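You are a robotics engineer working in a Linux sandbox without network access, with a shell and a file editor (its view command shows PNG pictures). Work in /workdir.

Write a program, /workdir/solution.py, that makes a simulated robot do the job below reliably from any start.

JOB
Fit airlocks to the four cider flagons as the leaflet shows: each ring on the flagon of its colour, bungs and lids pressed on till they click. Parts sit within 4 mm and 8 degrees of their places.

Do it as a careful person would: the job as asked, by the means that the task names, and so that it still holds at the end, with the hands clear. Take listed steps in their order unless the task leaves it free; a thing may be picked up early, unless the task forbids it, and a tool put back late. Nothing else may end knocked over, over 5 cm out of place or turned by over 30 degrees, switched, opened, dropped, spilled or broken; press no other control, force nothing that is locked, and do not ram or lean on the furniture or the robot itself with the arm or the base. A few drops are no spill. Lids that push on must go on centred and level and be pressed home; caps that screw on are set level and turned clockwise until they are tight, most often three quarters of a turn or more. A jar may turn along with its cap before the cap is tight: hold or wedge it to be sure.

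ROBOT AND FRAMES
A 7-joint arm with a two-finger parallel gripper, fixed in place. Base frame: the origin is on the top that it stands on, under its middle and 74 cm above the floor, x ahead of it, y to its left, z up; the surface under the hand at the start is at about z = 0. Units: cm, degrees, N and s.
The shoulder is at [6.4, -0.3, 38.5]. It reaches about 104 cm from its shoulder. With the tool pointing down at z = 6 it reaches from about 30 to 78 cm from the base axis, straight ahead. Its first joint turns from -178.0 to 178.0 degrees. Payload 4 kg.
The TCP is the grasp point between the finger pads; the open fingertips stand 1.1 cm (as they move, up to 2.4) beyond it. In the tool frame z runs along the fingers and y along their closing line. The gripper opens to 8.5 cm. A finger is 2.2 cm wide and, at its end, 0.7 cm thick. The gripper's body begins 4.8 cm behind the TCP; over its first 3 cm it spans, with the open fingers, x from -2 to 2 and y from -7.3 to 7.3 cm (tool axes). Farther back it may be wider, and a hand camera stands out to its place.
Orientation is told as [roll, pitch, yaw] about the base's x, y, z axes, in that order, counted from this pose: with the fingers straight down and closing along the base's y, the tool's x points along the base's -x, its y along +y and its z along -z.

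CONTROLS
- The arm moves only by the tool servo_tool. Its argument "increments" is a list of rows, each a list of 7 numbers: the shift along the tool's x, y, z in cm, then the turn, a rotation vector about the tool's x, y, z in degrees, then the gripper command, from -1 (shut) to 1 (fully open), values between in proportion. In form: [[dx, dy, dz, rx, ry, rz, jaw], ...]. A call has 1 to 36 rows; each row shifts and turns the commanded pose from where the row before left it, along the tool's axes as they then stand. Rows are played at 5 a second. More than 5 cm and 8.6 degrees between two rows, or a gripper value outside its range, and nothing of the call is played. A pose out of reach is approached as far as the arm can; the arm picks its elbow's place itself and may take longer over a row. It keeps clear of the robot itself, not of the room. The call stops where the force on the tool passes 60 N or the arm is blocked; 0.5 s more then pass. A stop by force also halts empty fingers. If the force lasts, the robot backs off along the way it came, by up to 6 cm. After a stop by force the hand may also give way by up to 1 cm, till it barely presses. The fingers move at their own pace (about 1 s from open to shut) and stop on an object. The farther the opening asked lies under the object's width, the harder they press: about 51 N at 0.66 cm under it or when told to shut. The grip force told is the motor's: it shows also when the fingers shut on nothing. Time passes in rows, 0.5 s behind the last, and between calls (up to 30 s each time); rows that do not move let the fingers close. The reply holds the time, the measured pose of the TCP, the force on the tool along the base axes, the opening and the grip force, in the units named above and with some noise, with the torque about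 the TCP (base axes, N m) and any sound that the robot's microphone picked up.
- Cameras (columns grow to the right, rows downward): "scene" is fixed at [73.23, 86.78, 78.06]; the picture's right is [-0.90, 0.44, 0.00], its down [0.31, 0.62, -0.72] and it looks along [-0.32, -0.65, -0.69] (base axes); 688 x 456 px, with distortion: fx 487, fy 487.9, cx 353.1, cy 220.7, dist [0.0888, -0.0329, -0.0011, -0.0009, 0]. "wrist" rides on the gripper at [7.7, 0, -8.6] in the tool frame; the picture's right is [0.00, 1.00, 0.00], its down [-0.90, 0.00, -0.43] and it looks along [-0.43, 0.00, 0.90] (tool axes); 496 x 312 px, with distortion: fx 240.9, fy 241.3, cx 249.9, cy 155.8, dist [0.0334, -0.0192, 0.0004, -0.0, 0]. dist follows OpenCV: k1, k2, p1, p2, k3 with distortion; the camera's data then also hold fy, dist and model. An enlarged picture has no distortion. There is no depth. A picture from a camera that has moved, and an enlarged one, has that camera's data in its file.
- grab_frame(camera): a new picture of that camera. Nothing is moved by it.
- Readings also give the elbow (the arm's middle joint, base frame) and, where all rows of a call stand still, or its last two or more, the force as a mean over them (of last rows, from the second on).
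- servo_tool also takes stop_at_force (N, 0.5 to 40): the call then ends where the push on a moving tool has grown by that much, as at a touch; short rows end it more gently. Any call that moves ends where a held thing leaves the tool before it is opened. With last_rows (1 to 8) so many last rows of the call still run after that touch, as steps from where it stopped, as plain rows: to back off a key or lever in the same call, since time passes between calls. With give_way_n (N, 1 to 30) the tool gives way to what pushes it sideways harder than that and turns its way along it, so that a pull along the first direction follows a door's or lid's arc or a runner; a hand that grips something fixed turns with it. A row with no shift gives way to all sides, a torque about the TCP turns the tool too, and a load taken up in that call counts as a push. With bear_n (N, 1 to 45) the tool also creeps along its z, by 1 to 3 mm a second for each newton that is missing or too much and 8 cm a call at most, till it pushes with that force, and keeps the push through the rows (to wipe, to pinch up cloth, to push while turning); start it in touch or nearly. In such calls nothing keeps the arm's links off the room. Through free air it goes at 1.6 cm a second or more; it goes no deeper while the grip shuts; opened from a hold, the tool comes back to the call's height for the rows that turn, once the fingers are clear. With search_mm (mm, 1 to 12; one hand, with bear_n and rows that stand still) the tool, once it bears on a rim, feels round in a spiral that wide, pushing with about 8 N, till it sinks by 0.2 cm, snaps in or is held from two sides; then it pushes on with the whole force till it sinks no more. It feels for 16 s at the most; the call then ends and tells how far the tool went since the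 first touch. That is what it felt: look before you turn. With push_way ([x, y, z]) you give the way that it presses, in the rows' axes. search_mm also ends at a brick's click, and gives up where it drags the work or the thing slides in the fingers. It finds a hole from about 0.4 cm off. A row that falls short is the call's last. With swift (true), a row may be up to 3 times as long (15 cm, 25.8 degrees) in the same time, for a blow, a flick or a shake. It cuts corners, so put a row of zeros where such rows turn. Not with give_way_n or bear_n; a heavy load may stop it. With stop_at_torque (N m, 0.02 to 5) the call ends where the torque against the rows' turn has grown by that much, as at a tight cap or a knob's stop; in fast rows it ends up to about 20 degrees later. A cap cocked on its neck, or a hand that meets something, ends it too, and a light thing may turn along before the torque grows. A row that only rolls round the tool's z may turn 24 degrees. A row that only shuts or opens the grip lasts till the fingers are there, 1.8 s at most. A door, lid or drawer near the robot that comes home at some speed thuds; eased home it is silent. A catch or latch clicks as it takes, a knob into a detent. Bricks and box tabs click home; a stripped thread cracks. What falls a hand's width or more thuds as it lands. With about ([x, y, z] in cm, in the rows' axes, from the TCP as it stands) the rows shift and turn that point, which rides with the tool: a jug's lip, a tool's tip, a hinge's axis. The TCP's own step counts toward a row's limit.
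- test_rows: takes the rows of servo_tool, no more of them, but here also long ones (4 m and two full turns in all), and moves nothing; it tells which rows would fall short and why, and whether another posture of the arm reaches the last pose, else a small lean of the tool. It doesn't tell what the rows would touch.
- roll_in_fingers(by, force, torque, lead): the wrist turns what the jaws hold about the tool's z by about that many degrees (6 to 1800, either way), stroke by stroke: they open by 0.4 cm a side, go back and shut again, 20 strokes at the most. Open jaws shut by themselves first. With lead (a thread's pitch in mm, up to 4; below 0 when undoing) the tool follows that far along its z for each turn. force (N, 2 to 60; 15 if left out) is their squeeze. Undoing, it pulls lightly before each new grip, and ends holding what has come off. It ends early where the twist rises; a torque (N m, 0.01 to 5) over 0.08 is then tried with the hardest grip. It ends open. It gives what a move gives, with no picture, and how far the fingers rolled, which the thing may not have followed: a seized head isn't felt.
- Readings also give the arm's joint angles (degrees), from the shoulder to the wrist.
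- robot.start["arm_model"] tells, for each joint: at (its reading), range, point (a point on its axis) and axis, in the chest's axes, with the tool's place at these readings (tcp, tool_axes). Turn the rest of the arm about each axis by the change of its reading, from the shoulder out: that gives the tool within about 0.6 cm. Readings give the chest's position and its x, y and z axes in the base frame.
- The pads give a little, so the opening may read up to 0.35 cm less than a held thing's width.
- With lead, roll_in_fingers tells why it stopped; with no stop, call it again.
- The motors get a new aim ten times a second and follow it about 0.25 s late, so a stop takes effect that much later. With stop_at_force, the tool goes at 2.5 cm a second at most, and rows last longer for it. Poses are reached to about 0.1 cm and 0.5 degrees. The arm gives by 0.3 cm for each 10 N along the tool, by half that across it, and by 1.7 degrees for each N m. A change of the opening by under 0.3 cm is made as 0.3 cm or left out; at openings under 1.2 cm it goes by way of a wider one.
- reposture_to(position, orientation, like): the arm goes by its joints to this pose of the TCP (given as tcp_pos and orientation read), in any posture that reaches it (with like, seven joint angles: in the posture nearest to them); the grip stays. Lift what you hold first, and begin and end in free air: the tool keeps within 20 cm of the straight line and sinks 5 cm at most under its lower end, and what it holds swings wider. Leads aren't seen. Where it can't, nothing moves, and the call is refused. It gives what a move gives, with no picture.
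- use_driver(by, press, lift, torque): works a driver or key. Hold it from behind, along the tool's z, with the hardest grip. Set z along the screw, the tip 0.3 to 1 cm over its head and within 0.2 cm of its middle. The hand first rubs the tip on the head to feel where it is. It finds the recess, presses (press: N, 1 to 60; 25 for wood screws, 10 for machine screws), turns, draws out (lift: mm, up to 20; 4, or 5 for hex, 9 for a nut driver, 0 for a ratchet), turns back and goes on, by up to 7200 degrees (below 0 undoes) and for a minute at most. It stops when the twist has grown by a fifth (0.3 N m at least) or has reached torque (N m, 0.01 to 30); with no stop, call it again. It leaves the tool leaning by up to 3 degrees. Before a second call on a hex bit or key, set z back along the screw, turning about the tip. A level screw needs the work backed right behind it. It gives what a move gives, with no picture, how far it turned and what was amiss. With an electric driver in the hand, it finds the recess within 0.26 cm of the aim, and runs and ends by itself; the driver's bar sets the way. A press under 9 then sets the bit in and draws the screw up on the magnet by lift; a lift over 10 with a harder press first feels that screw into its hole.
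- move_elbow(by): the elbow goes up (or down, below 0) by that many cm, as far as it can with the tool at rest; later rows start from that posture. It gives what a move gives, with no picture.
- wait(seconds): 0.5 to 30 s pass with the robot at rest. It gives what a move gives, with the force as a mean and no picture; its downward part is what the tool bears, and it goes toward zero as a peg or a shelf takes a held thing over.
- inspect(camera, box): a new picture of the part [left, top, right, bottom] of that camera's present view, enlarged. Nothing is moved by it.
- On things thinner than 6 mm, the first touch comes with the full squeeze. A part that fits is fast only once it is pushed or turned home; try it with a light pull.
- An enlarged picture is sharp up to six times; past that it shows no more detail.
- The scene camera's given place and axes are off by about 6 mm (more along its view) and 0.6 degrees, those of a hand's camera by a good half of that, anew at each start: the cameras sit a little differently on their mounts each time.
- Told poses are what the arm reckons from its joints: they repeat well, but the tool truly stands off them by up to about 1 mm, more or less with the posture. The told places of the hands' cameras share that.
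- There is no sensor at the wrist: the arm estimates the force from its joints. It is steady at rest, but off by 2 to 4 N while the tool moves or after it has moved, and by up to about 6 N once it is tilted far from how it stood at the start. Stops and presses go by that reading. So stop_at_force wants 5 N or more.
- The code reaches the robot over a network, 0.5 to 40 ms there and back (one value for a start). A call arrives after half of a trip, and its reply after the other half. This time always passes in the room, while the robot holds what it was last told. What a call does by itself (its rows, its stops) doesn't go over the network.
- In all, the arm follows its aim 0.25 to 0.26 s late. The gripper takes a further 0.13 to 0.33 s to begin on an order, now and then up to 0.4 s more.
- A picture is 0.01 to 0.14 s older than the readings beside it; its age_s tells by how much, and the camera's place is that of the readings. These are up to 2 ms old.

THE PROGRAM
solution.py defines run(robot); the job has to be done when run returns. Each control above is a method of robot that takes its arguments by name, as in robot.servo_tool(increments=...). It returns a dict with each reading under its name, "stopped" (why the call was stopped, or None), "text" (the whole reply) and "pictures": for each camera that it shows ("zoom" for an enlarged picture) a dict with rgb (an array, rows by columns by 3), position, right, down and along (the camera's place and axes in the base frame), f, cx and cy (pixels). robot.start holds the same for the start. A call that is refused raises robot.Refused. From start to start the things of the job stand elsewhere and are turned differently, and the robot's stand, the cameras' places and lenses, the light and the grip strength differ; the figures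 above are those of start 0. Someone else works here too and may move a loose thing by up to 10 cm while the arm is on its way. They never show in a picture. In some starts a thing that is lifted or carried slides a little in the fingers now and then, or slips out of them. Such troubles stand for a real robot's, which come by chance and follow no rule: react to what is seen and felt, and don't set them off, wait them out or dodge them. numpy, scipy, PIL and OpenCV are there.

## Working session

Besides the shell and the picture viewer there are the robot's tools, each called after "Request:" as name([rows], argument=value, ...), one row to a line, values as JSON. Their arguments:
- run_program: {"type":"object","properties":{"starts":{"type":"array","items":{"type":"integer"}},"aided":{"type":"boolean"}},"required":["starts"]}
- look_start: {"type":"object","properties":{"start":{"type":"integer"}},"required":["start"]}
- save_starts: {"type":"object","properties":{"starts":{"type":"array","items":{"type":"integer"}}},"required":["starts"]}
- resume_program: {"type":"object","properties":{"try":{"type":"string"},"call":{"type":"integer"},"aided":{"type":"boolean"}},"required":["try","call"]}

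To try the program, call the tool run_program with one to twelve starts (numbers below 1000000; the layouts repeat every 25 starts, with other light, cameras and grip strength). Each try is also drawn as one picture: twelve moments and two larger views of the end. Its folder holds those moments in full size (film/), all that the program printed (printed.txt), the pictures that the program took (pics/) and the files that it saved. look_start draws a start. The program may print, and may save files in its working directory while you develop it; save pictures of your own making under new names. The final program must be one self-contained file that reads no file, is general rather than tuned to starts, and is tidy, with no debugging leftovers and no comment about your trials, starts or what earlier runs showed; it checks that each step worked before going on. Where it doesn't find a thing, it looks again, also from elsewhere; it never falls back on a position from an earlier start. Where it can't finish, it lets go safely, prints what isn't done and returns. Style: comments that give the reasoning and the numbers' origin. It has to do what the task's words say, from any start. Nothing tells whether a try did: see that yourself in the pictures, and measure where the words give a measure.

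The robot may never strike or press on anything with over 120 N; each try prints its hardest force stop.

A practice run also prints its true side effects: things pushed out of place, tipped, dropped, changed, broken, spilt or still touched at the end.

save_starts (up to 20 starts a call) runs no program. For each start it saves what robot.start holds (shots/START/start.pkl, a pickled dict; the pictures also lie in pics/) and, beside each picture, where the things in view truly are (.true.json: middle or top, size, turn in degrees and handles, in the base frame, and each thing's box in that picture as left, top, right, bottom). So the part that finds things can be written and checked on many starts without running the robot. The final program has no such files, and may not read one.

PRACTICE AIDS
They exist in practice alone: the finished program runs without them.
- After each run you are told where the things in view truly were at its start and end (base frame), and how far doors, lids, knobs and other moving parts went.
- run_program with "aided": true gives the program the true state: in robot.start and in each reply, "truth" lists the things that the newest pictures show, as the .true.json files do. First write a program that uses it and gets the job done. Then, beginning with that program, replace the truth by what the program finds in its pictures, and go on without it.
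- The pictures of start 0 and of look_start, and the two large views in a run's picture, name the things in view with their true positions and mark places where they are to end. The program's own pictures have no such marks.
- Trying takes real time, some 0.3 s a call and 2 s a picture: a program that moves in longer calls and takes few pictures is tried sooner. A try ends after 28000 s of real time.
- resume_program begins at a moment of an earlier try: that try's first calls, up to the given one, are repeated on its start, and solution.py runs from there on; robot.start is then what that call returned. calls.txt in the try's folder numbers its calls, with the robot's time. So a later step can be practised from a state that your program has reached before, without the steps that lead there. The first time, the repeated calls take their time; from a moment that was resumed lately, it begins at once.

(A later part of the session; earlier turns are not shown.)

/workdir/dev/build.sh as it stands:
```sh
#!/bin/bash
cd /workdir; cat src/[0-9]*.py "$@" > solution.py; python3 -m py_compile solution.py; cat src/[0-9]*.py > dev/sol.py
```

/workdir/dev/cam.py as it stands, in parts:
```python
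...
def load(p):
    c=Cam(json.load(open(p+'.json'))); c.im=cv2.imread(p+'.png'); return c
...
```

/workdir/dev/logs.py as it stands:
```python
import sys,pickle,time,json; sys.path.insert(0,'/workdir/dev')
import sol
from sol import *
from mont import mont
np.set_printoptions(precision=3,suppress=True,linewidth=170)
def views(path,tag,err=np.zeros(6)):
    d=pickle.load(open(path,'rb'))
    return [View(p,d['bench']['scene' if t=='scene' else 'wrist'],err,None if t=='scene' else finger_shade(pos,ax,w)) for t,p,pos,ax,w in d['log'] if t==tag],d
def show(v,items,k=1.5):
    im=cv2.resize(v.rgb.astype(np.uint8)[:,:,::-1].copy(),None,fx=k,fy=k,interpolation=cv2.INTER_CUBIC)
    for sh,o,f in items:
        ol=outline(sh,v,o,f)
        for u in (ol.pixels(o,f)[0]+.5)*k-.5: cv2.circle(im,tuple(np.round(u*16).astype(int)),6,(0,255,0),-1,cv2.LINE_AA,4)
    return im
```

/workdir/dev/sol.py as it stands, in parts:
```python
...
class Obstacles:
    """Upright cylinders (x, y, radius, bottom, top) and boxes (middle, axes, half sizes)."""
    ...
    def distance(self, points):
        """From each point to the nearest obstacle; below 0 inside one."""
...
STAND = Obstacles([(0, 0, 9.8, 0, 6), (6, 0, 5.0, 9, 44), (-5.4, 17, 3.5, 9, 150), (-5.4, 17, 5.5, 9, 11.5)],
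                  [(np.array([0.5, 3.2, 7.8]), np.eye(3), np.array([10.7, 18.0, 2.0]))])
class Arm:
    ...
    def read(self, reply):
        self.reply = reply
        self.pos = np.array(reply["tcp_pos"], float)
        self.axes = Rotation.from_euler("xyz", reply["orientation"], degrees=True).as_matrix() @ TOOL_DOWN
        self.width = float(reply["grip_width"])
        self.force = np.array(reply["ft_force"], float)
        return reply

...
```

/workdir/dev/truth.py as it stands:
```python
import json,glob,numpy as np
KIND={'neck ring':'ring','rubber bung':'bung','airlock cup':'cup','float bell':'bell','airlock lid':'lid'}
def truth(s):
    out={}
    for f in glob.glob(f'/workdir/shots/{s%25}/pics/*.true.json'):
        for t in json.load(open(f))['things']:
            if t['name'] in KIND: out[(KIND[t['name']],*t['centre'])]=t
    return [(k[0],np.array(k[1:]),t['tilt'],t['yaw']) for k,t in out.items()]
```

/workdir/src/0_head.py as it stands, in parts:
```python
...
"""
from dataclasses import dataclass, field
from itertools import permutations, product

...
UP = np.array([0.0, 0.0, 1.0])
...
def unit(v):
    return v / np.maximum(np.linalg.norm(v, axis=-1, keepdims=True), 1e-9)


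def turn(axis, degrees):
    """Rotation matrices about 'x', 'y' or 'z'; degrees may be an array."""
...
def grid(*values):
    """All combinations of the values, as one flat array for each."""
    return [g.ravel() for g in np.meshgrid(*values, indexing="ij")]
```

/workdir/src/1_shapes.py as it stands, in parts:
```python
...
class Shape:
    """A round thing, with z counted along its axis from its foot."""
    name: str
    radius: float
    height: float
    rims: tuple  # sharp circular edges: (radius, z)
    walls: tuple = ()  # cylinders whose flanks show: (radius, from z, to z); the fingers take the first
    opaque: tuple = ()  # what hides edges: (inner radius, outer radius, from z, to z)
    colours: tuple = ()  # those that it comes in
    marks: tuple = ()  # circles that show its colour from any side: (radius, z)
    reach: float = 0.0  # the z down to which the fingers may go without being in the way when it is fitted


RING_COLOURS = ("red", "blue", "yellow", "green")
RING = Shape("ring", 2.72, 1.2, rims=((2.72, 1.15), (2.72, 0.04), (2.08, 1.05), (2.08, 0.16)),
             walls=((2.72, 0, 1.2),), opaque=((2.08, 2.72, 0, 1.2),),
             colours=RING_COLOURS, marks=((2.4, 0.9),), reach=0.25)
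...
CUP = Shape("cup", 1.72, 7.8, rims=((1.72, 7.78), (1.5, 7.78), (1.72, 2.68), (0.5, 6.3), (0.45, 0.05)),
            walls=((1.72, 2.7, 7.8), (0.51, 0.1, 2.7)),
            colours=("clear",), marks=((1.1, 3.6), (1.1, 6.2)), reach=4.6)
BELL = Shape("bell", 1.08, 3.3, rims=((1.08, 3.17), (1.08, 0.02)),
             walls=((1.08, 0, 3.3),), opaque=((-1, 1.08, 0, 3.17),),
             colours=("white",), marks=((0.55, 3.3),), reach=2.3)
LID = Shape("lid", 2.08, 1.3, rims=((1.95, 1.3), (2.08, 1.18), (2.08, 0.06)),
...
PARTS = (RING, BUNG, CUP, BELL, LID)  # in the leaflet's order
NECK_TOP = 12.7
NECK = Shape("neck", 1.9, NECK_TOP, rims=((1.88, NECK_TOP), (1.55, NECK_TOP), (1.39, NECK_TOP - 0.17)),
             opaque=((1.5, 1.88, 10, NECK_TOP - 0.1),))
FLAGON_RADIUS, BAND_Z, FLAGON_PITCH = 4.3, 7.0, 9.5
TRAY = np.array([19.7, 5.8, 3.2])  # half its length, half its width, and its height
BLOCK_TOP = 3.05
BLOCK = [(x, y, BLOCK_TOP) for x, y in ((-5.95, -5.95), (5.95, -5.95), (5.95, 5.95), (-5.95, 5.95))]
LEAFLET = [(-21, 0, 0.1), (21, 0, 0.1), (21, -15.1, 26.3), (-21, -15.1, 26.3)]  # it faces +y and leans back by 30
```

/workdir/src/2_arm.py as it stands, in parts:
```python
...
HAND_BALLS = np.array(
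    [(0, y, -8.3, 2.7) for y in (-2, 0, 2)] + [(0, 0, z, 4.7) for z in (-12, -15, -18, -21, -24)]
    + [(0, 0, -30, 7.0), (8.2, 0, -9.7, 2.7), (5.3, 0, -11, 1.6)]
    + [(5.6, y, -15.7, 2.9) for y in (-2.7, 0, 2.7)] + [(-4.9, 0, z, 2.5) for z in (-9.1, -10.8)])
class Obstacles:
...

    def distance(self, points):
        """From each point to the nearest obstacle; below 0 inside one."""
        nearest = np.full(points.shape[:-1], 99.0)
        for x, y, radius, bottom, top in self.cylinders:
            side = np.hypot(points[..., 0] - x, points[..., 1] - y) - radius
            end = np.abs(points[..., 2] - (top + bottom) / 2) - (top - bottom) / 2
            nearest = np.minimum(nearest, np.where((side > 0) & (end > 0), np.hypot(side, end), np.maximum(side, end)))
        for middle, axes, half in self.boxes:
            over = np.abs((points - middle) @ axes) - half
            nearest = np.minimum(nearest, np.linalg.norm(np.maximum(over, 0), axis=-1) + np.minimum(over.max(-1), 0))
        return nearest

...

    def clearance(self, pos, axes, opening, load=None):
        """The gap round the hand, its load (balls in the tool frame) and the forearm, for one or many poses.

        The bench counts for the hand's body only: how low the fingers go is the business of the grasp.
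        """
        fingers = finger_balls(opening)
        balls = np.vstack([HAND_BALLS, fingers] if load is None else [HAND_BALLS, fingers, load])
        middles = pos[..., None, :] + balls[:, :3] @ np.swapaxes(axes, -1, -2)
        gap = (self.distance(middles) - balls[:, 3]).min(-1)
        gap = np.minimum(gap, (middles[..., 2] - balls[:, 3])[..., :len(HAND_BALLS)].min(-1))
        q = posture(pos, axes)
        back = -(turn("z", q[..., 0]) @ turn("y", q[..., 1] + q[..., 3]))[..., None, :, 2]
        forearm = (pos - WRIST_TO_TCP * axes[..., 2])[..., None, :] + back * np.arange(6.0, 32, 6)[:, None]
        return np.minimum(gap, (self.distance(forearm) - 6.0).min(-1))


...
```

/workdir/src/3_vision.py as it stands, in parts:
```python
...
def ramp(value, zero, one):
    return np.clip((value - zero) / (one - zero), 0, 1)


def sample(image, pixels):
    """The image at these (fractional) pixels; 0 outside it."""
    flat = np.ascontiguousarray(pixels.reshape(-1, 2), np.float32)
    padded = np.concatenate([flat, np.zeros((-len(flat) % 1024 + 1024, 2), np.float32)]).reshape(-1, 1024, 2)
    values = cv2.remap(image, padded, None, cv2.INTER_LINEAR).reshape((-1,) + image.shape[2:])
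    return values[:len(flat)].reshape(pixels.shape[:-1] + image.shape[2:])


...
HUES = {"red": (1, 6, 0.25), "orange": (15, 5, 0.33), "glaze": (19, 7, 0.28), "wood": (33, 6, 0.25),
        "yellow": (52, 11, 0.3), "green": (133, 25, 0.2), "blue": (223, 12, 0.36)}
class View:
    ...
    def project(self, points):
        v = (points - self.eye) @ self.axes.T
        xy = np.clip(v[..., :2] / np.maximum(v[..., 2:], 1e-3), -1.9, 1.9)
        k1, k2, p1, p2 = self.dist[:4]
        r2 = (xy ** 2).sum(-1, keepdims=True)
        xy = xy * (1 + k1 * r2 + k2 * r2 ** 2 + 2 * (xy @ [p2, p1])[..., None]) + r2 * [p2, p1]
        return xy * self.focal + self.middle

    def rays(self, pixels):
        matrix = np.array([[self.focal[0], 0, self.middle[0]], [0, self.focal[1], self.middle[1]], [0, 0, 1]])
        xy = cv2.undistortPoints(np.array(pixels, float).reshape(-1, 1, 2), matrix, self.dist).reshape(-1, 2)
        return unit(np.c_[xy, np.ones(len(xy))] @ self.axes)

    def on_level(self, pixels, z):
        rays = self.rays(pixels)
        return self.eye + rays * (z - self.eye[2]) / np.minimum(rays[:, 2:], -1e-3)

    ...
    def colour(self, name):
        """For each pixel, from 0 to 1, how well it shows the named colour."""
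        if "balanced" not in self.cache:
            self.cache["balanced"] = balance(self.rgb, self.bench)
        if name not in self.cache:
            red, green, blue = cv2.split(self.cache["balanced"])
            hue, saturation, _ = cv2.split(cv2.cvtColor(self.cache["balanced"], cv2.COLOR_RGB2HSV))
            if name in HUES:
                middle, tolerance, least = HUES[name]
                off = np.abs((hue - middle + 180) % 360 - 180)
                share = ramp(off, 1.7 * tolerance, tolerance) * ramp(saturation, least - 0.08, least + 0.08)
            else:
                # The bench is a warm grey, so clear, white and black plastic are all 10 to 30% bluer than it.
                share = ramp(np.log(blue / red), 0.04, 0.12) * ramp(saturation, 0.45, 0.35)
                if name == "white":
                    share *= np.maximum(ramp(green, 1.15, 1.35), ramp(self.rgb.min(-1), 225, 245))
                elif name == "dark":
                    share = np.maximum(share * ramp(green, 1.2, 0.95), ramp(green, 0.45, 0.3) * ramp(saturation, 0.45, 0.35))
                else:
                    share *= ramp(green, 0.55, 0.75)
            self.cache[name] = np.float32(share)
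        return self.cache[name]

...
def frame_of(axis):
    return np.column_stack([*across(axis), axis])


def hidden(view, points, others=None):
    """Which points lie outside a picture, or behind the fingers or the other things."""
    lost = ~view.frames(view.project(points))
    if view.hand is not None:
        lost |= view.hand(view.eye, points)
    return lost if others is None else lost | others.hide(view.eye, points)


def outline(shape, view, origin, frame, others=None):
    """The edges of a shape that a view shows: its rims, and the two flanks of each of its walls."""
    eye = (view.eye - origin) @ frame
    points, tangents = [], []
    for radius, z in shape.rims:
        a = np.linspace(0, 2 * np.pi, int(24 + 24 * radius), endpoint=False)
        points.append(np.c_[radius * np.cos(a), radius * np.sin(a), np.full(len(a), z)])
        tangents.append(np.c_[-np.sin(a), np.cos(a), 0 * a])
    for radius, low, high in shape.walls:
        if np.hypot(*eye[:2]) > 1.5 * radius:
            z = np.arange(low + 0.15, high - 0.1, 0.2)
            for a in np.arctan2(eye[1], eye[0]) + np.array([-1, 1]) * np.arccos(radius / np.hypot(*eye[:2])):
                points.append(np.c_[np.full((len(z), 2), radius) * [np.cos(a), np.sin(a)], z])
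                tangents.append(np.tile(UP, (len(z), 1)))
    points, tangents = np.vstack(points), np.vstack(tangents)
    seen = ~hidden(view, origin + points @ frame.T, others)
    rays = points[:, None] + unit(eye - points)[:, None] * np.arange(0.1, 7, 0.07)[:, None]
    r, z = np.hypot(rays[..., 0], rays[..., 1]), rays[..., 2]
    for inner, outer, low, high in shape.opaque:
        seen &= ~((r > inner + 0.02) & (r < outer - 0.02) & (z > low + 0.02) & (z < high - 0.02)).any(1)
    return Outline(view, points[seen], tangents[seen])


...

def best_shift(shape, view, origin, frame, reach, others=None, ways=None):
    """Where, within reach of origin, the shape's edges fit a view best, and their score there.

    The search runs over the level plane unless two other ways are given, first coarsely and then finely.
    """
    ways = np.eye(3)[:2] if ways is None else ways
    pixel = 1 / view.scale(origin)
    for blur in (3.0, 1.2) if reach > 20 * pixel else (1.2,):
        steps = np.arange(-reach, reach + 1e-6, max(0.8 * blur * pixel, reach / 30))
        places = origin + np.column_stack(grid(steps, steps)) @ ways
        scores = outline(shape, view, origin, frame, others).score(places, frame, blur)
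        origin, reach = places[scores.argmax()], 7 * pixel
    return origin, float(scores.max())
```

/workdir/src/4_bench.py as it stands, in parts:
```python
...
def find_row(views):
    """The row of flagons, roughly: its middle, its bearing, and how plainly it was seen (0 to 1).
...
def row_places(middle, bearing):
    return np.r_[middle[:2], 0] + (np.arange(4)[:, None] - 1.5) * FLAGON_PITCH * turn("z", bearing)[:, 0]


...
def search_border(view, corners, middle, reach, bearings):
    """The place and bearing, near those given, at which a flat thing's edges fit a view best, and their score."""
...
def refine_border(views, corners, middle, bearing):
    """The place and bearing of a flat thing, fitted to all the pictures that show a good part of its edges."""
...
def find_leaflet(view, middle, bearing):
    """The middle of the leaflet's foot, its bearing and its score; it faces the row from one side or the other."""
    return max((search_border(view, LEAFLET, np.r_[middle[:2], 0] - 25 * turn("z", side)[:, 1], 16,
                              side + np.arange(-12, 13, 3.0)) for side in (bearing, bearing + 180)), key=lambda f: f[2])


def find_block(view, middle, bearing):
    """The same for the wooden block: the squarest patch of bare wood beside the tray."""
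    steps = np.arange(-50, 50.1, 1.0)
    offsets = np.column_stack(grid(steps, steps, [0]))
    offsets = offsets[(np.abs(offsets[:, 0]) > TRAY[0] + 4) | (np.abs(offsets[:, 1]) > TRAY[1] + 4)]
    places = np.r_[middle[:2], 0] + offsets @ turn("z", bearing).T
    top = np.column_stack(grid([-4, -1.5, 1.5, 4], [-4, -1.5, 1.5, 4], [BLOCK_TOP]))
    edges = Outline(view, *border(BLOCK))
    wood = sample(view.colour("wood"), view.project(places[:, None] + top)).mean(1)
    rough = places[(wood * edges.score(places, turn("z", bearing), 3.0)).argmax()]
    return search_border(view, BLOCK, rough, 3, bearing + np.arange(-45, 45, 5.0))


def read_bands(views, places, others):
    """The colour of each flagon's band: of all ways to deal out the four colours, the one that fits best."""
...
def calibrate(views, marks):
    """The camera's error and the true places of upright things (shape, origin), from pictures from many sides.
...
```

View /tmp/m.png

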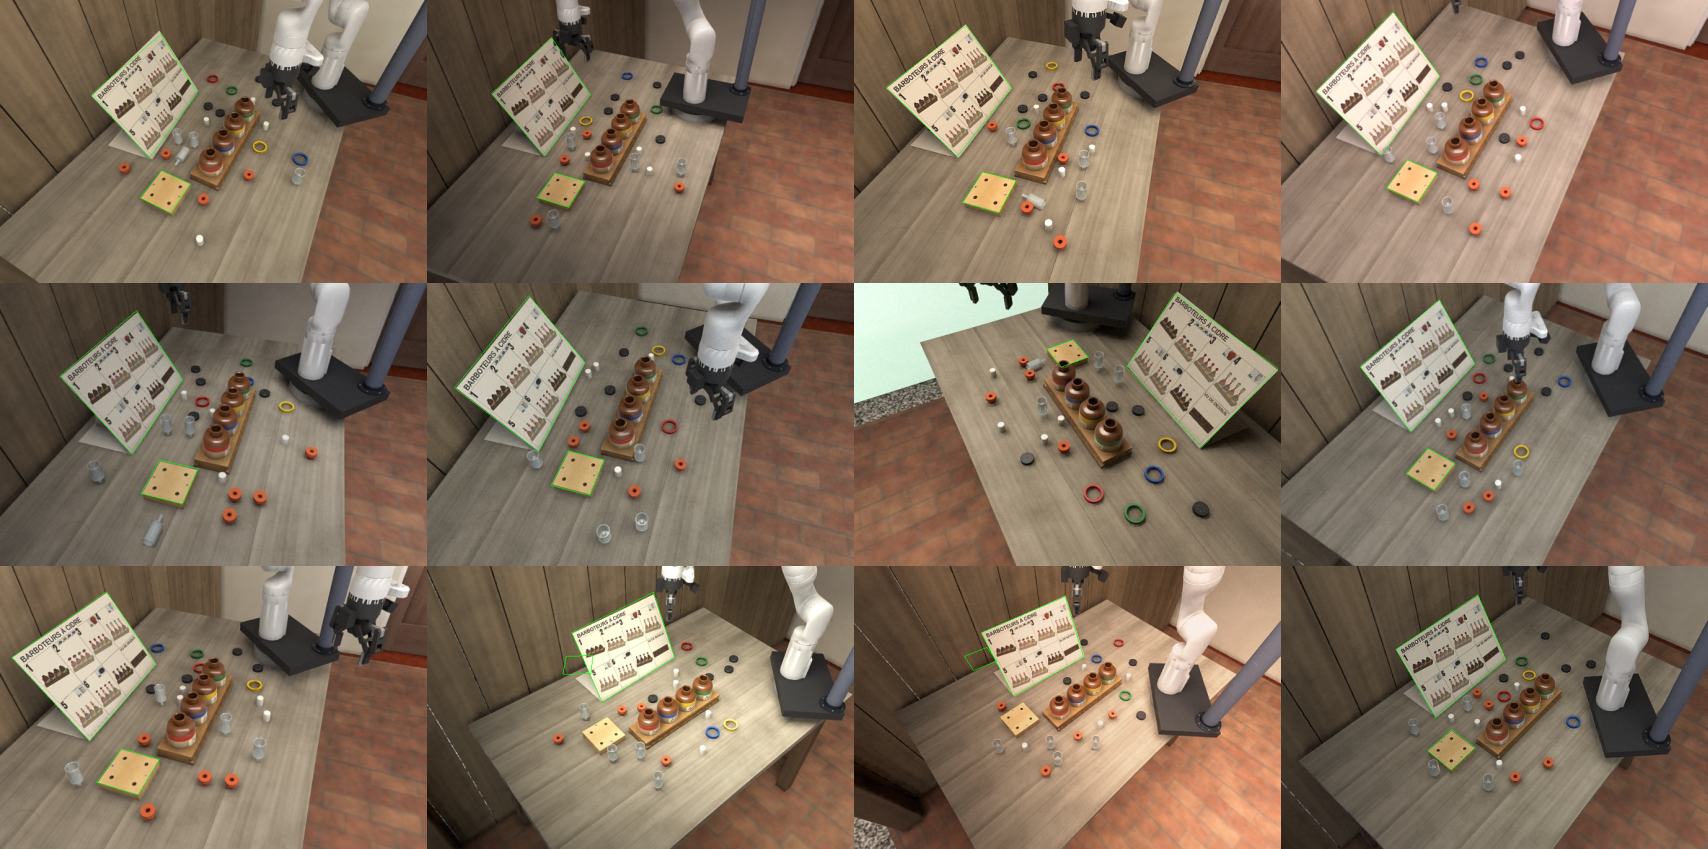

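```bash
cd /workdir && python3 - <<'E'
s=open('src/4_bench.py').read()
s=s.replace('''    wood = sample(view.colour("wood"), view.project(places[:, None] + top)).mean(1)
    rough = places[(wood * edges.score(places, turn("z", bearing), 3.0)).argmax()]
    return search_border(view, BLOCK, rough, 3, bearing + np.arange(-45, 45, 5.0))
''','''    wood = sample(np.maximum(view.colour("wood"), view.colour("yellow")), view.project(places[:, None] + top)).mean(1)
    likely = places[np.argsort(-(0.5 + wood) * edges.score(places, turn("z", bearing), 3.0))[:4]]
    return max((search_border(view, BLOCK, p, 2, bearing + np.arange(-45, 45, 5.0)) for p in likely), key=lambda f: f[2])
''')
open('src/4_bench.py','w').write(s)
E
cat > src/5_parts.py <<'E'
# ---------------------------------------------------------------------------------------------------------
# The parts, and what is known of the whole bench
# ---------------------------------------------------------------------------------------------------------

@dataclass(eq=False)
class Part:
    """A part as last seen: origin is the middle of its foot."""
    shape: Shape
    colour: str
    origin: np.ndarray
    axis: np.ndarray
    score: float = 0.0  # how plainly it was seen, 0 to 1
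    detail: float = 0.0  # pixels to the cm in the best picture of it

    def __str__(self):
        return f"{self.colour} ring" if self.shape is RING else self.shape.name

    @property
    def frame(self):
        return frame_of(self.axis)

    @property
    def middle(self):
        return self.origin + self.axis * self.shape.height / 2

    @property
    def marks(self):
        a = np.linspace(0, 2 * np.pi, 10, endpoint=False)
        return self.origin + np.vstack([np.c_[r * np.cos(a), r * np.sin(a), z + 0 * a]
                                        for r, z in self.shape.marks]) @ self.frame.T

    @property
    def body(self):
        if abs(self.axis[2]) > 0.99:
            ends = [sorted(self.origin[2] + self.axis[2] * np.array(wall[1:])) for wall in self.shape.walls]
            return Obstacles([(*self.origin[:2], wall[0], *z) for wall, z in zip(self.shape.walls, ends)])
        return Obstacles([], [(self.origin + self.axis * (low + high) / 2, self.frame, np.array([r, r, (high - low) / 2]))
                              for r, low, high in self.shape.walls])

    def moved(self, origin, axis=None):
        return replace(self, origin=origin, axis=self.axis if axis is None else axis)

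    def overlaps(self, other):
        core = np.vstack([(self.marks + self.middle) / 2, self.middle])
        return other.body.distance(core).min() < 0

    def fill(self, view, shifts=np.zeros(3)):
        """How much of the part's colour a picture shows where it should."""
        seen = self.marks[~hidden(view, self.marks)]
        return sample(view.colour(self.colour), view.project(seen + shifts[..., None, :])).sum(-1) / max(len(seen), 1)

    def shows_in(self, view, others):
        """Whether a picture should show nearly all of it."""
        rim = self.middle + self.shape.radius * np.array([[1, 0, 0], [-1, 0, 0], [0, 1, 0], [0, -1, 0]])
        return hidden(view, np.vstack([self.marks, rim, rim]), others).mean() < 0.15

    def sought(self, view, reach, others):
        """The part, shifted over the bench by up to reach to where its edges and its colour fit a picture best."""
        origin, score = best_shift(self.shape, view, self.origin, self.frame, reach, others,
                                   weight=lambda places: 0.2 + 0.8 * self.fill(view, places - self.origin))
        return replace(self, origin=origin, score=score / self.shape.plainness, detail=view.scale(self.middle))


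def resting(shape, bearings=np.arange(0, 360, 20.0)):
    """The ways in which a shape can rest on the bench: its axis, and the height of its origin. Upright is first."""
    yield UP, 0.0
    if shape is not RING:  # a ring is the same either way up, and doesn't stay on its edge
        yield -UP, shape.height
        for bearing in bearings:
            yield turn("z", bearing)[:, 0], shape.radius


def spot(view, known, fixtures):
    """The parts in a picture, other than the known ones: each patch of a part's colour is tried for that part."""
    scale = view.focal[0] / view.eye[2]
    seeds = []
    for shape in PARTS:
        for colour in shape.colours:
            patch = cv2.GaussianBlur(view.colour(colour), (0, 0), (0.7 if shape is RING else 0.5) * shape.radius * scale)
            peaks = (patch > 0.15) & (patch >= cv2.dilate(patch, np.ones((int(2 * scale) | 1,) * 2)))
            labels, count = ndimage.label(peaks)
            seeds += [(shape, colour, np.array(p[::-1])) for p in ndimage.center_of_mass(peaks, labels, range(1, count + 1))]
    found = []
    for shape, colour, pixel in seeds:
        ray = view.rays(pixel)[0]
        if ray[2] > -0.45:
            continue
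        line = view.eye + ray * (np.arange(0.3, 22, 0.4)[:, None] - view.eye[2]) / ray[2]
        if hidden(view, line[2:3], fixtures)[0] or any(p.body.distance(line).min() < 0.3 for p in known):
            continue
        tries = []
        for axis, height in resting(shape):
            part = Part(shape, colour, height * UP, axis)
            middle = part.marks.mean(0)
            part = part.moved(part.origin + view.on_level(pixel, middle[2])[0] - middle)
            tries.append(part.sought(view, 0.9 * shape.radius, fixtures))
            tries[-1].score *= 1.0 if axis is UP else 0.9  # of many tries, one fits by chance
            if tries[0].score > 0.8 or tries[0].score < 0.1 and len(tries) > 8 and max(t.score for t in tries) < 0.15:
                break
        found.append(max(tries, key=lambda t: t.score))
    parts = []
    for part in sorted(found, key=lambda p: -p.score):
        rivals = sum((p.body for p in parts), Obstacles())
        if (part.score > SURE and fixtures.distance(part.middle) > 0 and not any(part.overlaps(p) for p in parts + known)
                and hidden(view, part.marks, fixtures + rivals).mean() < 0.5):
            parts.append(part)
    return parts


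SURE = 0.5


@dataclass
class Flagon:
    colour: str
    place: np.ndarray
    fitted: list = field(default_factory=list)


class Bench:
    """Where things are. The loose parts are kept up to date from every wide picture."""

    def __init__(self, middle, bearing, leaflet, block):
        self.flagons = [Flagon("", place) for place in row_places(middle, bearing)]
        self.leaflet, self.block = leaflet, block  # each a place and a bearing
        self.loose = []
        self.surveyed = False

    @property
    def row(self):
        """The tray's middle and axes."""
        places = np.array([f.place for f in self.flagons])
        return places.mean(0), turn("z", np.degrees(np.arctan2(*(places[3] - places[0])[1::-1])))

    def fixtures(self, without=None):
        """All that isn't loose; of one flagon the neck and what is fitted to it may be left out."""
        middle, axes = self.row
        foot, facing = self.leaflet[0], turn("z", self.leaflet[1])
        boxes = [(middle + TRAY * UP / 2, axes, TRAY * [1, 1, 0.5]),
                 (self.block[0] + BLOCK_TOP * UP / 2, turn("z", self.block[1]), np.array([6.1, 6.1, BLOCK_TOP / 2])),
                 (foot + facing @ [0, -7.8, 13.0], facing @ turn("x", -60), np.array([21.3, 15.4, 0.5])),
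                 (foot + facing @ [0, -10, 0], facing, np.array([21.3, 10, 0.3])),  # the leaflet's base
                 (foot + facing @ [0, -36, 50], facing, np.array([200, 10, 150]))]  # the wall, a little behind that
        solid = STAND + Obstacles([], boxes)
        for flagon in self.flagons:
            steps = [(FLAGON_RADIUS, 9.0), (3.6, 9.8)] + ([] if flagon is without else [(2.6, 10.3), (1.9, NECK_TOP)])
            solid += Obstacles([(*flagon.place[:2], radius, 0, top) for radius, top in steps])
            solid = sum((part.body for part in flagon.fitted if flagon is not without), solid)
        return solid

    def obstacles(self, without=None):
        """Everything but one part or flagon; until the parts are known, one may stand anywhere."""
        solid = sum((part.body for part in self.loose if part is not without), self.fixtures(without))
        return solid if self.surveyed else solid + Obstacles([(0, 0, 200, 0, CUP.height)])

    def update(self, view):
        """Checks the loose parts against a wide picture: those that have gone are struck off, new ones are added."""
        fixtures, doubted = self.fixtures(), []
        for part in self.loose:
            others = self.obstacles(part) if self.surveyed else sum((p.body for p in self.loose if p is not part), fixtures)
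            detail = view.scale(part.middle) * max(unit(view.eye - part.middle)[2], 0)
            if detail > min(0.5 * part.detail, 5) and part.shows_in(view, others):
                again = part.sought(view, 0.8, others)
                if again.score < 0.8:
                    doubted.append((part, again))
                if again.score > SURE and again.detail > 0.9 * part.detail:
                    part.origin, part.score, part.detail = again.origin, again.score, again.detail
        known = [p for p in self.loose if all(p is not part for part, _ in doubted)]
        new = spot(view, known, fixtures)
        for part, again in doubted:
            rivals = [p for p in new if p.overlaps(part) or hidden(view, part.marks, p.body).mean() > 0.5]
            if again.score > 0.7 * SURE and all(again.score > p.score - 0.08 for p in rivals):
                known.append(part)
                new = [p for p in new if p not in rivals]
        self.loose = known + new


E
python3 - <<'E'
s=open('/workdir/src/3_vision.py').read()
s=s[:s.index('def best_shift')]+'''def best_shift(shape, view, origin, frame, reach, others=None, weight=None):
    """Where on its level, within reach of origin, a shape's edges fit a view best, and their score there.

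    The search is coarse first and then fine; weight(places) may favour some places.
    """
    pixel, edges = 1 / view.scale(origin), outline(shape, view, origin, frame, others)
    if len(edges.points) < 20:
        return origin, 0.0
    for blur in (3.0, 1.2) if reach > 14 * pixel else (1.2,):
        steps = np.arange(-reach, reach + 1e-6, max(0.8 * blur * pixel, reach / 30))
        places = origin + np.column_stack(grid(steps, steps, [0]))
        scores = edges.score(places, frame, blur) * (1 if weight is None else weight(places))
        origin, reach = places[scores.argmax()], 5 * pixel
    return origin, float(scores.max())


'''
open('/workdir/src/3_vision.py','w').write(s)
s=open('/workdir/src/0_head.py').read()
s=s.replace('dataclass, field','dataclass, field, replace'); open('/workdir/src/0_head.py','w').write(s)
s=open('/workdir/src/1_shapes.py').read()
s=s.replace('''it is fitted
''','''it is fitted
    plainness: float = 0.8  # the score that its edges usually get
''').replace('reach=4.6)','reach=4.6, plainness=0.5)').replace('reach=2.3)','reach=2.3, plainness=0.7)')
open('/workdir/src/1_shapes.py','w').write(s)
E
dev/build.sh
cat > dev/t_survey.py <<'E'
import sys; sys.path.insert(0,'/workdir/dev')
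from logs import *
from truth import truth
cal=pickle.load(open('dev/cal.pkl','rb'))
for s in map(int,sys.argv[1:]):
    f=f'runs/006_start{s}/log.pkl'; t=time.time()
    v=views(f,'scene')[0][0]; o,b,sc=find_row([v]); L=find_leaflet(v,o,b); B=find_block(v,o,b)
    bench=Bench(o,L[1],L[:2],B[:2])
    for fl,p in zip(bench.flagons,cal[s][1]): fl.place=p
    ws=views(f,'survey')[0]
    bench.leaflet=refine_border(ws,LEAFLET,*L[:2]); bench.block=refine_border(ws,BLOCK,*B[:2])
    print('start',s,L,bench.leaflet,B,bench.block,read_bands(ws,cal[s][1],None))
    for w in ws: bench.update(w)
    t1=time.time()
    marks=[(NECK,p) for p in cal[s][1]]+[(p.shape,p.origin) for p in bench.loose if p.axis[2]>.9 and p.shape is not CUP]
    r=calibrate(ws+views(f,'first')[0],marks); print(r[0],r[2:],round(t1-t,1),round(time.time()-t1,1))
    T=truth(s)
    for sh in PARTS:
        out=[]
        for p in bench.loose:
            if p.shape is sh:
                d=min([np.linalg.norm(c-p.middle) for k,c,_,_ in T if k==sh.name]+[99])
                out.append(f"{p.colour[0]}{p.middle[:2].round().astype(int)} z{p.axis[2]:.0f} s{p.score:.2f} d{d:.1f}")
        print('  ',sh.name,len(out),' | '.join(out))
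E
(python3 dev/t_survey.py 0 1 2 4 > /tmp/o1 2>&1 & python3 dev/t_survey.py 5 7 11 > /tmp/o2 2>&1; wait); cat /tmp/o1 /tmp/o2
```

```text
start 0 (array([60.689, -9.112,  0.   ]), np.float64(43.5), 0.8526902446804988) (array([61.853, -9.237,  0.   ]), np.float64(44.85747952930587)) (array([69.208, 25.383,  0.   ]), np.float64(44.5), 0.8388623139055751) (array([70.803, 25.632,  0.   ]), np.float64(45.06294986836887)) ['blue', 'red', 'yellow', 'green']
[-0.254 -0.265  0.404 -0.151 -0.143  0.122] (np.float64(0.024859300554958576), 86, np.float64(0.11403493840357909)) 33.2 7.0
   ring 4 y[33 14] z1 s0.93 d0.1 | r[ 37 -16] z1 s0.89 d0.4 | b[17 -3] z1 s1.03 d0.8 | g[ 14 -18] z1 s0.97 d0.7
   bung 4 o[49 33] z1 s1.00 d14.7 | o[57  5] z1 s0.99 d0.3 | o[35 26] z1 s1.01 d27.7 | o[54 46] z1 s0.99 d0.6
   cup 4 c[63 14] z1 s1.15 d0.3 | c[64  1] z1 s0.84 d0.5 | c[57 52] z1 s1.23 d0.3 | c[75 42] z0 s0.62 d0.3
   bell 4 w[45 -3] z1 s1.10 d0.4 | w[21 25] z1 s0.80 d0.3 | w[39 33] z1 s0.65 d0.5 | w[27 -5] z1 s0.88 d0.8
   lid 4 d[54 -3] z1 s1.01 d14.0 | d[ 46 -14] z1 s0.96 d0.2 | d[ 29 -22] z1 s0.86 d0.6 | d[ 31 -10] z1 s0.81 d12.4
start 1 (array([67.39 , -9.945,  0.   ]), np.float64(48.5), 0.6821688735940358) (array([67.492, -8.174,  0.   ]), np.float64(46.550401971371016)) (array([77.62 , 23.672,  0.   ]), np.float64(45.0), 0.8594509023265388) (array([77.929, 25.536,  0.   ]), np.float64(44.14378381080158)) ['blue', 'yellow', 'green', 'red']
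[-0.018 -0.219 -0.011 -0.213  0.263  0.478] (np.float64(0.1955704435418444), 63, np.float64(0.09001029356403788)) 32.5 7.0
   ring 4 y[41 17] z1 s1.06 d0.2 | b[29 27] z1 s1.00 d0.2 | r[ 45 -29] z1 s0.99 d0.3 | g[ 39 -18] z1 s0.90 d0.4
   bung 4 o[49 28] z1 s0.97 d0.3 | o[67 32] z1 s0.96 d0.3 | o[90 11] z1 s0.98 d30.8 | o[75 10] z1 s1.03 d23.5
   cup 4 c[35 35] z1 s0.72 d0.2 | c[69  5] z1 s1.15 d0.5 | c[64  9] z1 s1.16 d0.2 | c[69 11] z-1 s0.94 d3.5
   bell 4 w[34  8] z1 s1.17 d0.3 | w[33 -7] z1 s0.97 d0.6 | w[56 -2] z1 s0.82 d0.4 | w[72 44] z1 s0.82 d0.3
   lid 4 d[23 -4] z1 s0.95 d17.3 | d[ 24 -21] z1 s0.87 d0.4 | d[ 53 -11] z1 s0.88 d0.3 | d[49 -6] z1 s0.81 d6.9
start 2 (array([ 26.624, -48.764,   0.   ]), np.float64(0.0), 0.8599463250313688) (array([ 27.254, -47.786,   0.   ]), np.float64(-0.2818963546218369)) (array([ 62.232, -32.691,   0.   ]), np.float64(-0.5), 0.8510165410452544) (array([ 63.03 , -32.145,   0.   ]), np.float64(-0.2509413741301357)) ['yellow', 'green', 'blue', 'red']
[-0.124  0.386  0.242  0.393  0.042  0.204] (np.float64(0.130703765744762), 59, np.float64(0.10044428545093922)) 43.4 2.4
   ring 4 y[ 26 -41] z1 s1.02 d0.6 | r[  8 -27] z1 s0.81 d11.7 | b[-12 -37] z1 s0.83 d0.5 | g[  8 -15] z1 s0.92 d0.9
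   bung 4 o[ 34 -36] z1 s0.99 d16.2 | o[48  6] z1 s0.98 d0.6 | o[ 50 -38] z1 s0.98 d0.5 | o[ 77 -34] z1 s0.96 d0.5
   cup 5 c[ 44 -12] z1 s0.85 d0.5 | c[41  4] z1 s0.74 d0.5 | c[ 42 -39] z1 s1.34 d0.5 | c[ 76 -28] z1 s0.72 d0.5 | c[  4 -36] z1 s0.76 d38.0
   bell 5 w[ 45 -31] z1 s1.01 d0.5 | w[ 33 -43] z1 s1.05 d0.7 | w[ 35 -13] z1 s0.90 d0.7 | w[44 -7] z1 s0.95 d0.6 | w[102 -48] z0 s0.66 d59.6
   lid 4 d[ 15 -35] z1 s0.84 d0.7 | d[ 54 -72] z0 s0.64 d53.1 | d[25 -7] z1 s0.97 d29.2 | d[  5 -36] z1 s0.81 d0.8
start 4 (array([72.75 , 10.139,  0.   ]), np.float64(47.0), 0.893733222102537) (array([72.351,  9.652,  0.   ]), np.float64(46.788099548360265)) (array([78.785, 40.605,  0.   ]), np.float64(45.5), 0.8442850604397766) (array([78.403, 40.381,  0.   ]), np.float64(44.61250434894127)) ['green', 'yellow', 'red', 'blue']
[0.125 0.109 0.741 0.32  0.171 0.213] (np.float64(-0.030079065762837878), 66, np.float64(0.0986661572531086)) 25.3 2.3
   ring 4 g[45  1] z1 s0.92 d1.0 | r[30 31] z1 s0.98 d0.8 | y[51  9] z1 s1.10 d0.5 | b[40 -8] z1 s1.00 d0.6
   bung 4 o[38 38] z1 s0.99 d0.8 | o[51 55] z1 s1.03 d11.3 | o[60 49] z1 s0.99 d1.0 | o[64 63] z1 s1.03 d16.0
   cup 4 c[69 55] z1 s1.06 d0.9 | c[69 30] z1 s1.13 d0.7 | c[84 29] z1 s1.04 d0.4 | c[64 21] z1 s0.86 d0.6
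   bell 4 w[33 24] z1 s1.10 d0.8 | w[42 44] z1 s0.97 d0.8 | w[66 11] z1 s1.09 d0.9 | w[61 12] z1 s1.14 d0.8
   lid 5 d[22 -6] z1 s0.88 d34.8 | d[113  17] z0 s0.54 d59.0 | d[57  1] z1 s0.98 d0.4 | d[43 33] z1 s0.71 d0.7 | d[30 -2] z1 s0.88 d26.7
start 5 (array([ 58.515, -15.518,   0.   ]), np.float64(44.0), 0.857276670316457) (array([ 59.137, -17.007,   0.   ]), np.float64(44.743532353608536)) (array([67.601, 16.126,  0.   ]), np.float64(44.5), 0.8071812875197572) (array([67.725, 15.784,  0.   ]), np.float64(45.70454123100443)) ['green', 'yellow', 'blue', 'red']
[ 0.126  0.418  0.636  0.012 -0.44   0.122] (np.float64(0.08688657430139358), 76, np.float64(0.112257072907118)) 34.8 9.5
   ring 4 b[ 22 -18] z1 s0.98 d0.8 | y[16  3] z1 s1.06 d1.1 | r[ 44 -15] z1 s0.91 d1.1 | g[ 15 -29] z1 s0.96 d0.7
   bung 4 o[25 26] z1 s1.03 d24.1 | o[54 28] z1 s0.98 d5.3 | o[48 32] z1 s0.99 d1.3 | o[58 33] z1 s0.96 d1.1
   cup 4 c[85  4] z1 s1.05 d0.6 | c[77 26] z1 s0.74 d2.3 | c[61 -5] z1 s1.02 d0.7 | c[55  0] z1 s0.77 d1.1
   bell 7 w[76 26] z1 s0.79 d23.2 | w[52 21] z0 s0.67 d1.7 | w[43 -5] z1 s1.12 d0.6 | w[ 49 -20] z1 s0.92 d1.4 | w[54 22] z1 s1.07 d1.2 | w[29 18] z1 s1.06 d1.5 | w[45 -5] z1 s0.93 d1.4
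   lid 5 d[20 -7] z1 s0.94 d0.7 | d[ 91 -19] z0 s0.61 d42.8 | d[51 -8] z1 s0.95 d1.7 | d[ 39 -26] z1 s0.85 d20.2 | d[ 37 -36] z1 s0.91 d29.7
start 7 (array([39.819, 39.77 ,  0.   ]), np.float64(222.5), 0.771774548621433) (array([41.169, 39.857,  0.   ]), np.float64(221.71582478682228)) (array([26.238,  1.766,  0.   ]), np.float64(45.5), 0.8112166342492603) (array([27.847,  2.518,  0.   ]), np.float64(45.2167367252808)) ['green', 'yellow', 'blue', 'red']
[-0.058 -0.012  0.022  0.066  0.1    0.18 ] (np.float64(0.0014833751627894181), 64, np.float64(0.1048249174927317)) 36.2 2.6
   ring 4 r[81 26] z1 s1.03 d0.1 | g[84 38] z1 s1.03 d0.2 | b[70 41] z1 s1.01 d0.2 | y[59 44] z1 s0.88 d0.5
   bung 4 o[69 14] z1 s0.99 d34.3 | o[ 57 -16] z1 s1.02 d16.8 | o[42 -7] z1 s1.02 d0.1 | o[ 36 -12] z1 s1.01 d0.1
   cup 7 c[75  5] z1 s0.91 d17.5 | c[35 -7] z0 s0.78 d0.1 | c[ 15 -37] z0 s0.60 d36.1 | c[ 20 -42] z0 s0.54 d38.3 | c[31 16] z1 s0.96 d0.3 | c[58  3] z1 s0.72 d0.3 | c[36 24] z1 s0.68 d0.2
   bell 4 w[67 -8] z1 s0.99 d0.1 | w[59 10] z1 s1.20 d0.1 | w[ 45 -21] z1 s1.25 d0.1 | w[68  7] z1 s0.76 d0.3
   lid 5 d[77 55] z1 s0.96 d0.1 | d[71 29] z0 s0.60 d25.5 | d[ 5 37] z0 s0.54 d74.2 | d[47 25] z1 s0.84 d34.7 | d[47 33] z1 s0.94 d37.2
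start 11 (array([ 58.207, -13.446,   0.   ]), np.float64(40.5), 0.8411583592996749) (array([ 58.107, -12.525,   0.   ]), np.float64(38.30290282455419)) (array([68.101, 14.347,  0.   ]), np.float64(45.0), 0.8606218550088375) (array([67.612, 15.2  ,  0.   ]), np.float64(44.7255517197112)) ['yellow', 'red', 'blue', 'green']
[ 0.073  0.001  0.5    0.157  0.181 -0.061] (np.float64(0.01208243570561607), 67, np.float64(0.16876848805366207)) 30.6 7.3
   ring 4 g[22 -2] z1 s1.03 d0.4 | b[ 35 -24] z1 s0.93 d0.1 | y[ 29 -18] z1 s0.78 d8.6 | r[ 23 -37] z1 s0.95 d0.2
   bung 4 o[43 22] z1 s0.97 d0.5 | o[28 10] z1 s0.98 d18.4 | o[54 37] z1 s1.01 d0.7 | o[77  9] z1 s1.02 d0.1
   cup 4 c[50 33] z1 s1.18 d0.1 | c[53 27] z1 s0.87 d0.6 | c[36 26] z1 s0.76 d0.3 | c[72 30] z1 s0.81 d0.3
   bell 4 w[ 20 -12] z1 s0.80 d0.3 | w[ 42 -17] z1 s0.94 d0.2 | w[63 28] z1 s0.79 d0.1 | w[34 16] z1 s0.95 d0.4
   lid 5 d[49 -8] z1 s0.88 d0.3 | d[ 17 -23] z1 s0.97 d32.4 | d[16  9] z1 s1.03 d0.3 | d[ 91 -19] z0 s0.51 d42.7 | d[ 42 -37] z1 s1.01 d29.1
```

```bash
cd /workdir && python3 - <<'E'
s=open('src/2_arm.py').read()
old=s[s.index('    def distance(self, points):'):s.index('    def clearance(')]
new='''    def distances(self, points):
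        """From each point to each obstacle; below 0 inside one."""
        x, y, radius, bottom, top = np.reshape(self.cylinders, (-1, 5)).T
        side = np.hypot(points[..., :1] - x, points[..., 1:2] - y) - radius
        end = np.abs(points[..., 2:] - (top + bottom) / 2) - (top - bottom) / 2
        found = [np.where((side > 0) & (end > 0), np.hypot(side, end), np.maximum(side, end))]
        for middle, axes, half in self.boxes:
            over = np.abs((points - middle) @ axes) - half
            found.append((np.linalg.norm(np.maximum(over, 0), axis=-1) + np.minimum(over.max(-1), 0))[..., None])
        return np.concatenate(found, -1)

    def distance(self, points):
        return self.distances(points).min(-1, initial=99.0)

    def near(self, points, reach):
        """Those that come within reach of the points."""
        close = self.distances(points.reshape(-1, 3)).min(0) < reach
        return Obstacles(compress(self.cylinders, close), compress(self.boxes, close[len(self.cylinders):]))

    def hide(self, eye, points):
        """Which of the points are hidden from the eye."""
        middle = points.mean(0)
        steps = np.arange(0.6, min(36, np.linalg.norm(eye - middle) - 3), 0.9)[:, None]
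        about = self.near(middle + unit(eye - middle) * np.r_[[[0]], steps], np.linalg.norm(points - middle, axis=1).max() + 1)
        return (about.distance(points[:, None] + unit(eye - points)[:, None] * steps) < 0).any(-1)

'''
s=s.replace(old,new)
s=s.replace('''        gap = (self.distance(middles) - balls[:, 3]).min(-1)
        gap = np.minimum(gap, (middles''','''        gap = (self.distance(middles[..., :len(HAND_BALLS), :]) - HAND_BALLS[:, 3]).min(-1)
        small = self.near(pos, 19).distance(middles[..., len(HAND_BALLS):, :]) - balls[len(HAND_BALLS):, 3]
        gap = np.minimum(np.minimum(gap, small.min(-1)), (middles''')
open('src/2_arm.py','w').write(s)
s=open('src/0_head.py').read()
s=s.replace('import permutations','import compress, permutations'); open('src/0_head.py','w').write(s)
s=open('src/1_shapes.py').read()
s=s.replace('marks=((1.1, 3.6), (1.1, 6.2))','marks=((0.1, 1.3), (1.2, 3.5), (1.2, 5.3), (1.2, 7.2))'); open('src/1_shapes.py','w').write(s)
s=open('src/3_vision.py').read()
s=s.replace('''                else:
                    share *= ramp(green, 0.55, 0.75)''','''                elif name == "clear":
                    share *= ramp(green, 0.55, 0.75)''')
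s=s.replace('''    rays = points[:, None] + unit(eye - points)[:, None] * np.arange(0.1, 7, 0.07)[:, None]''','''    rays = points[:, None] + unit(eye - points)[:, None] * np.geomspace(0.1, 6, 36)[:, None]''')
open('src/3_vision.py','w').write(s)
s=open('src/5_parts.py').read()
s=s.replace('''    def shows_in(self''','''    def spill(self, view, others):
        """How much of its colour a picture shows just outside the part, where there should be none."""
        a = np.linspace(0, 2 * np.pi, 16, endpoint=False)
        skin = np.vstack([np.c_[(r + 0.7) * np.cos(a), (r + 0.7) * np.sin(a), z + 0 * a]
                          for r, low, high in self.shape.walls for z in (low - 0.3, (low + high) / 2, high + 0.3)])
        skin = self.origin + skin @ self.frame.T
        halo = skin[cv2.convexHull(np.float32(view.project(skin)), returnPoints=False).ravel()]
        halo = halo[~hidden(view, halo, others)]
        colour = view.colour(self.colour if self.colour in HUES else "plastic")
        return sample(colour, view.project(halo)).sum() / max(len(halo), 1)

    def shows_in(self''')
s=s.replace('''        return replace(self, origin=origin, score=score / self.shape.plainness, detail=view.scale(self.middle))''',
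'''        score *= (1 - self.moved(origin).spill(view, others)) / self.shape.plainness
        return replace(self, origin=origin, score=score, detail=view.scale(self.middle))''')
s=s.replace('''        return sample(view.colour(self.colour), view.project(seen + shifts[..., None, :])).sum(-1) / max(len(seen), 1)''','''        return sample(view.colour(self.colour), view.project(seen + shifts[..., None, :])).sum(-1) / max(len(seen), 1)''')
s=s.replace('''        seen = self.marks[~hidden(view, self.marks)]''','''        seen = self.marks[~hidden(view, self.marks)]''')
open('src/5_parts.py','w').write(s)
E
dev/build.sh; python3 -m cProfile -s cumtime dev/t_survey.py 5 | head -45 | cut -c1-220
```

```text
start 5 (array([ 58.515, -15.518,   0.   ]), np.float64(44.0), 0.857276670316457) (array([ 59.137, -17.007,   0.   ]), np.float64(44.743532353608536)) (array([67.601, 16.126,  0.   ]), np.float64(44.5), 0.807181287519757
[ 0.125  0.419  0.636  0.012 -0.441  0.122] (np.float64(0.08652486628000254), 75, np.float64(0.11382130578840831)) 28.7 4.3
   ring 4 b[ 22 -18] z1 s0.98 d0.8 | y[16  3] z1 s1.06 d1.1 | r[ 44 -15] z1 s0.91 d1.1 | g[ 15 -29] z1 s0.96 d0.7
   bung 6 o[25 26] z1 s1.03 d24.1 | o[54 28] z1 s0.98 d5.3 | o[48 32] z1 s0.99 d1.3 | o[58 33] z1 s0.96 d1.1 | o[41 10] z0 s0.54 d22.6 | o[46 15] z0 s0.57 d16.3
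   cup 4 c[85  4] z1 s1.04 d0.6 | c[76 27] z0 s0.65 d1.0 | c[61 -5] z1 s0.91 d0.7 | c[55  0] z1 s0.72 d1.1
   bell 5 w[43 -5] z1 s1.12 d0.6 | w[ 49 -20] z1 s0.92 d1.4 | w[54 22] z1 s1.07 d1.2 | w[29 18] z1 s1.06 d1.5 | w[45 -5] z1 s0.93 d1.4
   lid 5 d[20 -7] z1 s0.94 d0.7 | d[ 91 -19] z0 s0.61 d42.8 | d[51 -8] z1 s0.95 d1.7 | d[ 39 -26] z1 s0.85 d20.2 | d[ 37 -36] z1 s0.91 d29.7
         8005364 function calls (7985808 primitive calls) in 33.572 seconds

   Ordered by: cumulative time

   ncalls  tottime  percall  cumtime  percall filename:lineno(function)
    534/1    0.006    0.000   33.584   33.584 {built-in method builtins.exec}
        1    0.001    0.001   33.584   33.584 t_survey.py:1(<module>)
        8    0.002    0.000   26.132    3.267 sol.py:986(update)
        8    0.034    0.004   25.674    3.209 sol.py:903(spot)
     1421    0.023    0.000   24.620    0.017 sol.py:886(sought)
     1514    0.041    0.000   23.204    0.015 sol.py:654(best_shift)
     1690    0.017    0.000   18.304    0.011 sol.py:496(score)
   148766    8.969    0.000   11.849    0.000 sol.py:418(project)
     1873    1.386    0.001    9.270    0.005 sol.py:488(pixels)
     1873    3.104    0.002    9.014    0.005 sol.py:472(edge)
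   406382    8.171    0.000    8.171    0.000 {method 'reduce' of 'numpy.ufunc' objects}
    61830    0.706    0.000    4.704    0.000 _linalg.py:2623(norm)
        1    0.003    0.003    4.335    4.335 sol.py:789(calibrate)
     5068    0.040    0.000    3.772    0.001 sol.py:517(hidden)
      169    0.002    0.000    3.769    0.022 _util.py:684(inner)
      169    0.009    0.000    3.767    0.022 least_squares.py:266(least_squares)
      169    0.001    0.000    3.567    0.021 trf.py:113(trf)
      169    0.030    0.000    3.565    0.021 trf.py:415(trf_no_bounds)
     1595    0.590    0.000    3.361    0.002 sol.py:525(outline)
     6685    0.008    0.000    3.286    0.000 _differentiable_functions.py:413(__call__)
     6685    0.005    0.000    3.271    0.000 least_squares.py:262(__call__)
     1675    0.023    0.000    3.262    0.002 _numdiff.py:278(approx_derivative)
     1675    0.002    0.000    3.160    0.002 _differentiable_functions.py:739(jac)
     1675    0.023    0.000    3.151    0.002 _numdiff.py:663(_dense_difference)
     1675    0.003    0.000    3.147    0.002 _differentiable_functions.py:702(_update_jac)
     1506    0.007    0.000    3.141    0.002 _differentiable_functions.py:438(__call__)
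     5008    0.013    0.000    3.113    0.001 _numdiff.py:871(__call__)
     1704    0.160    0.000    2.839    0.002 sol.py:806(residuals)
   157400    0.063    0.000    2.315    0.000 {method 'sum' of 'numpy.ndarray' objects}
     1438    0.020    0.000    2.287    0.002 sol.py:889(<lambda>)
     1438    0.162    0.000    2.266    0.002 sol.py:865(fill)
   157400    0.037    0.000    2.252    0.000 _methods.py:49(_sum)
     3415    0.323    0.000    2.198    0.001 sol.py:203(hide)
```

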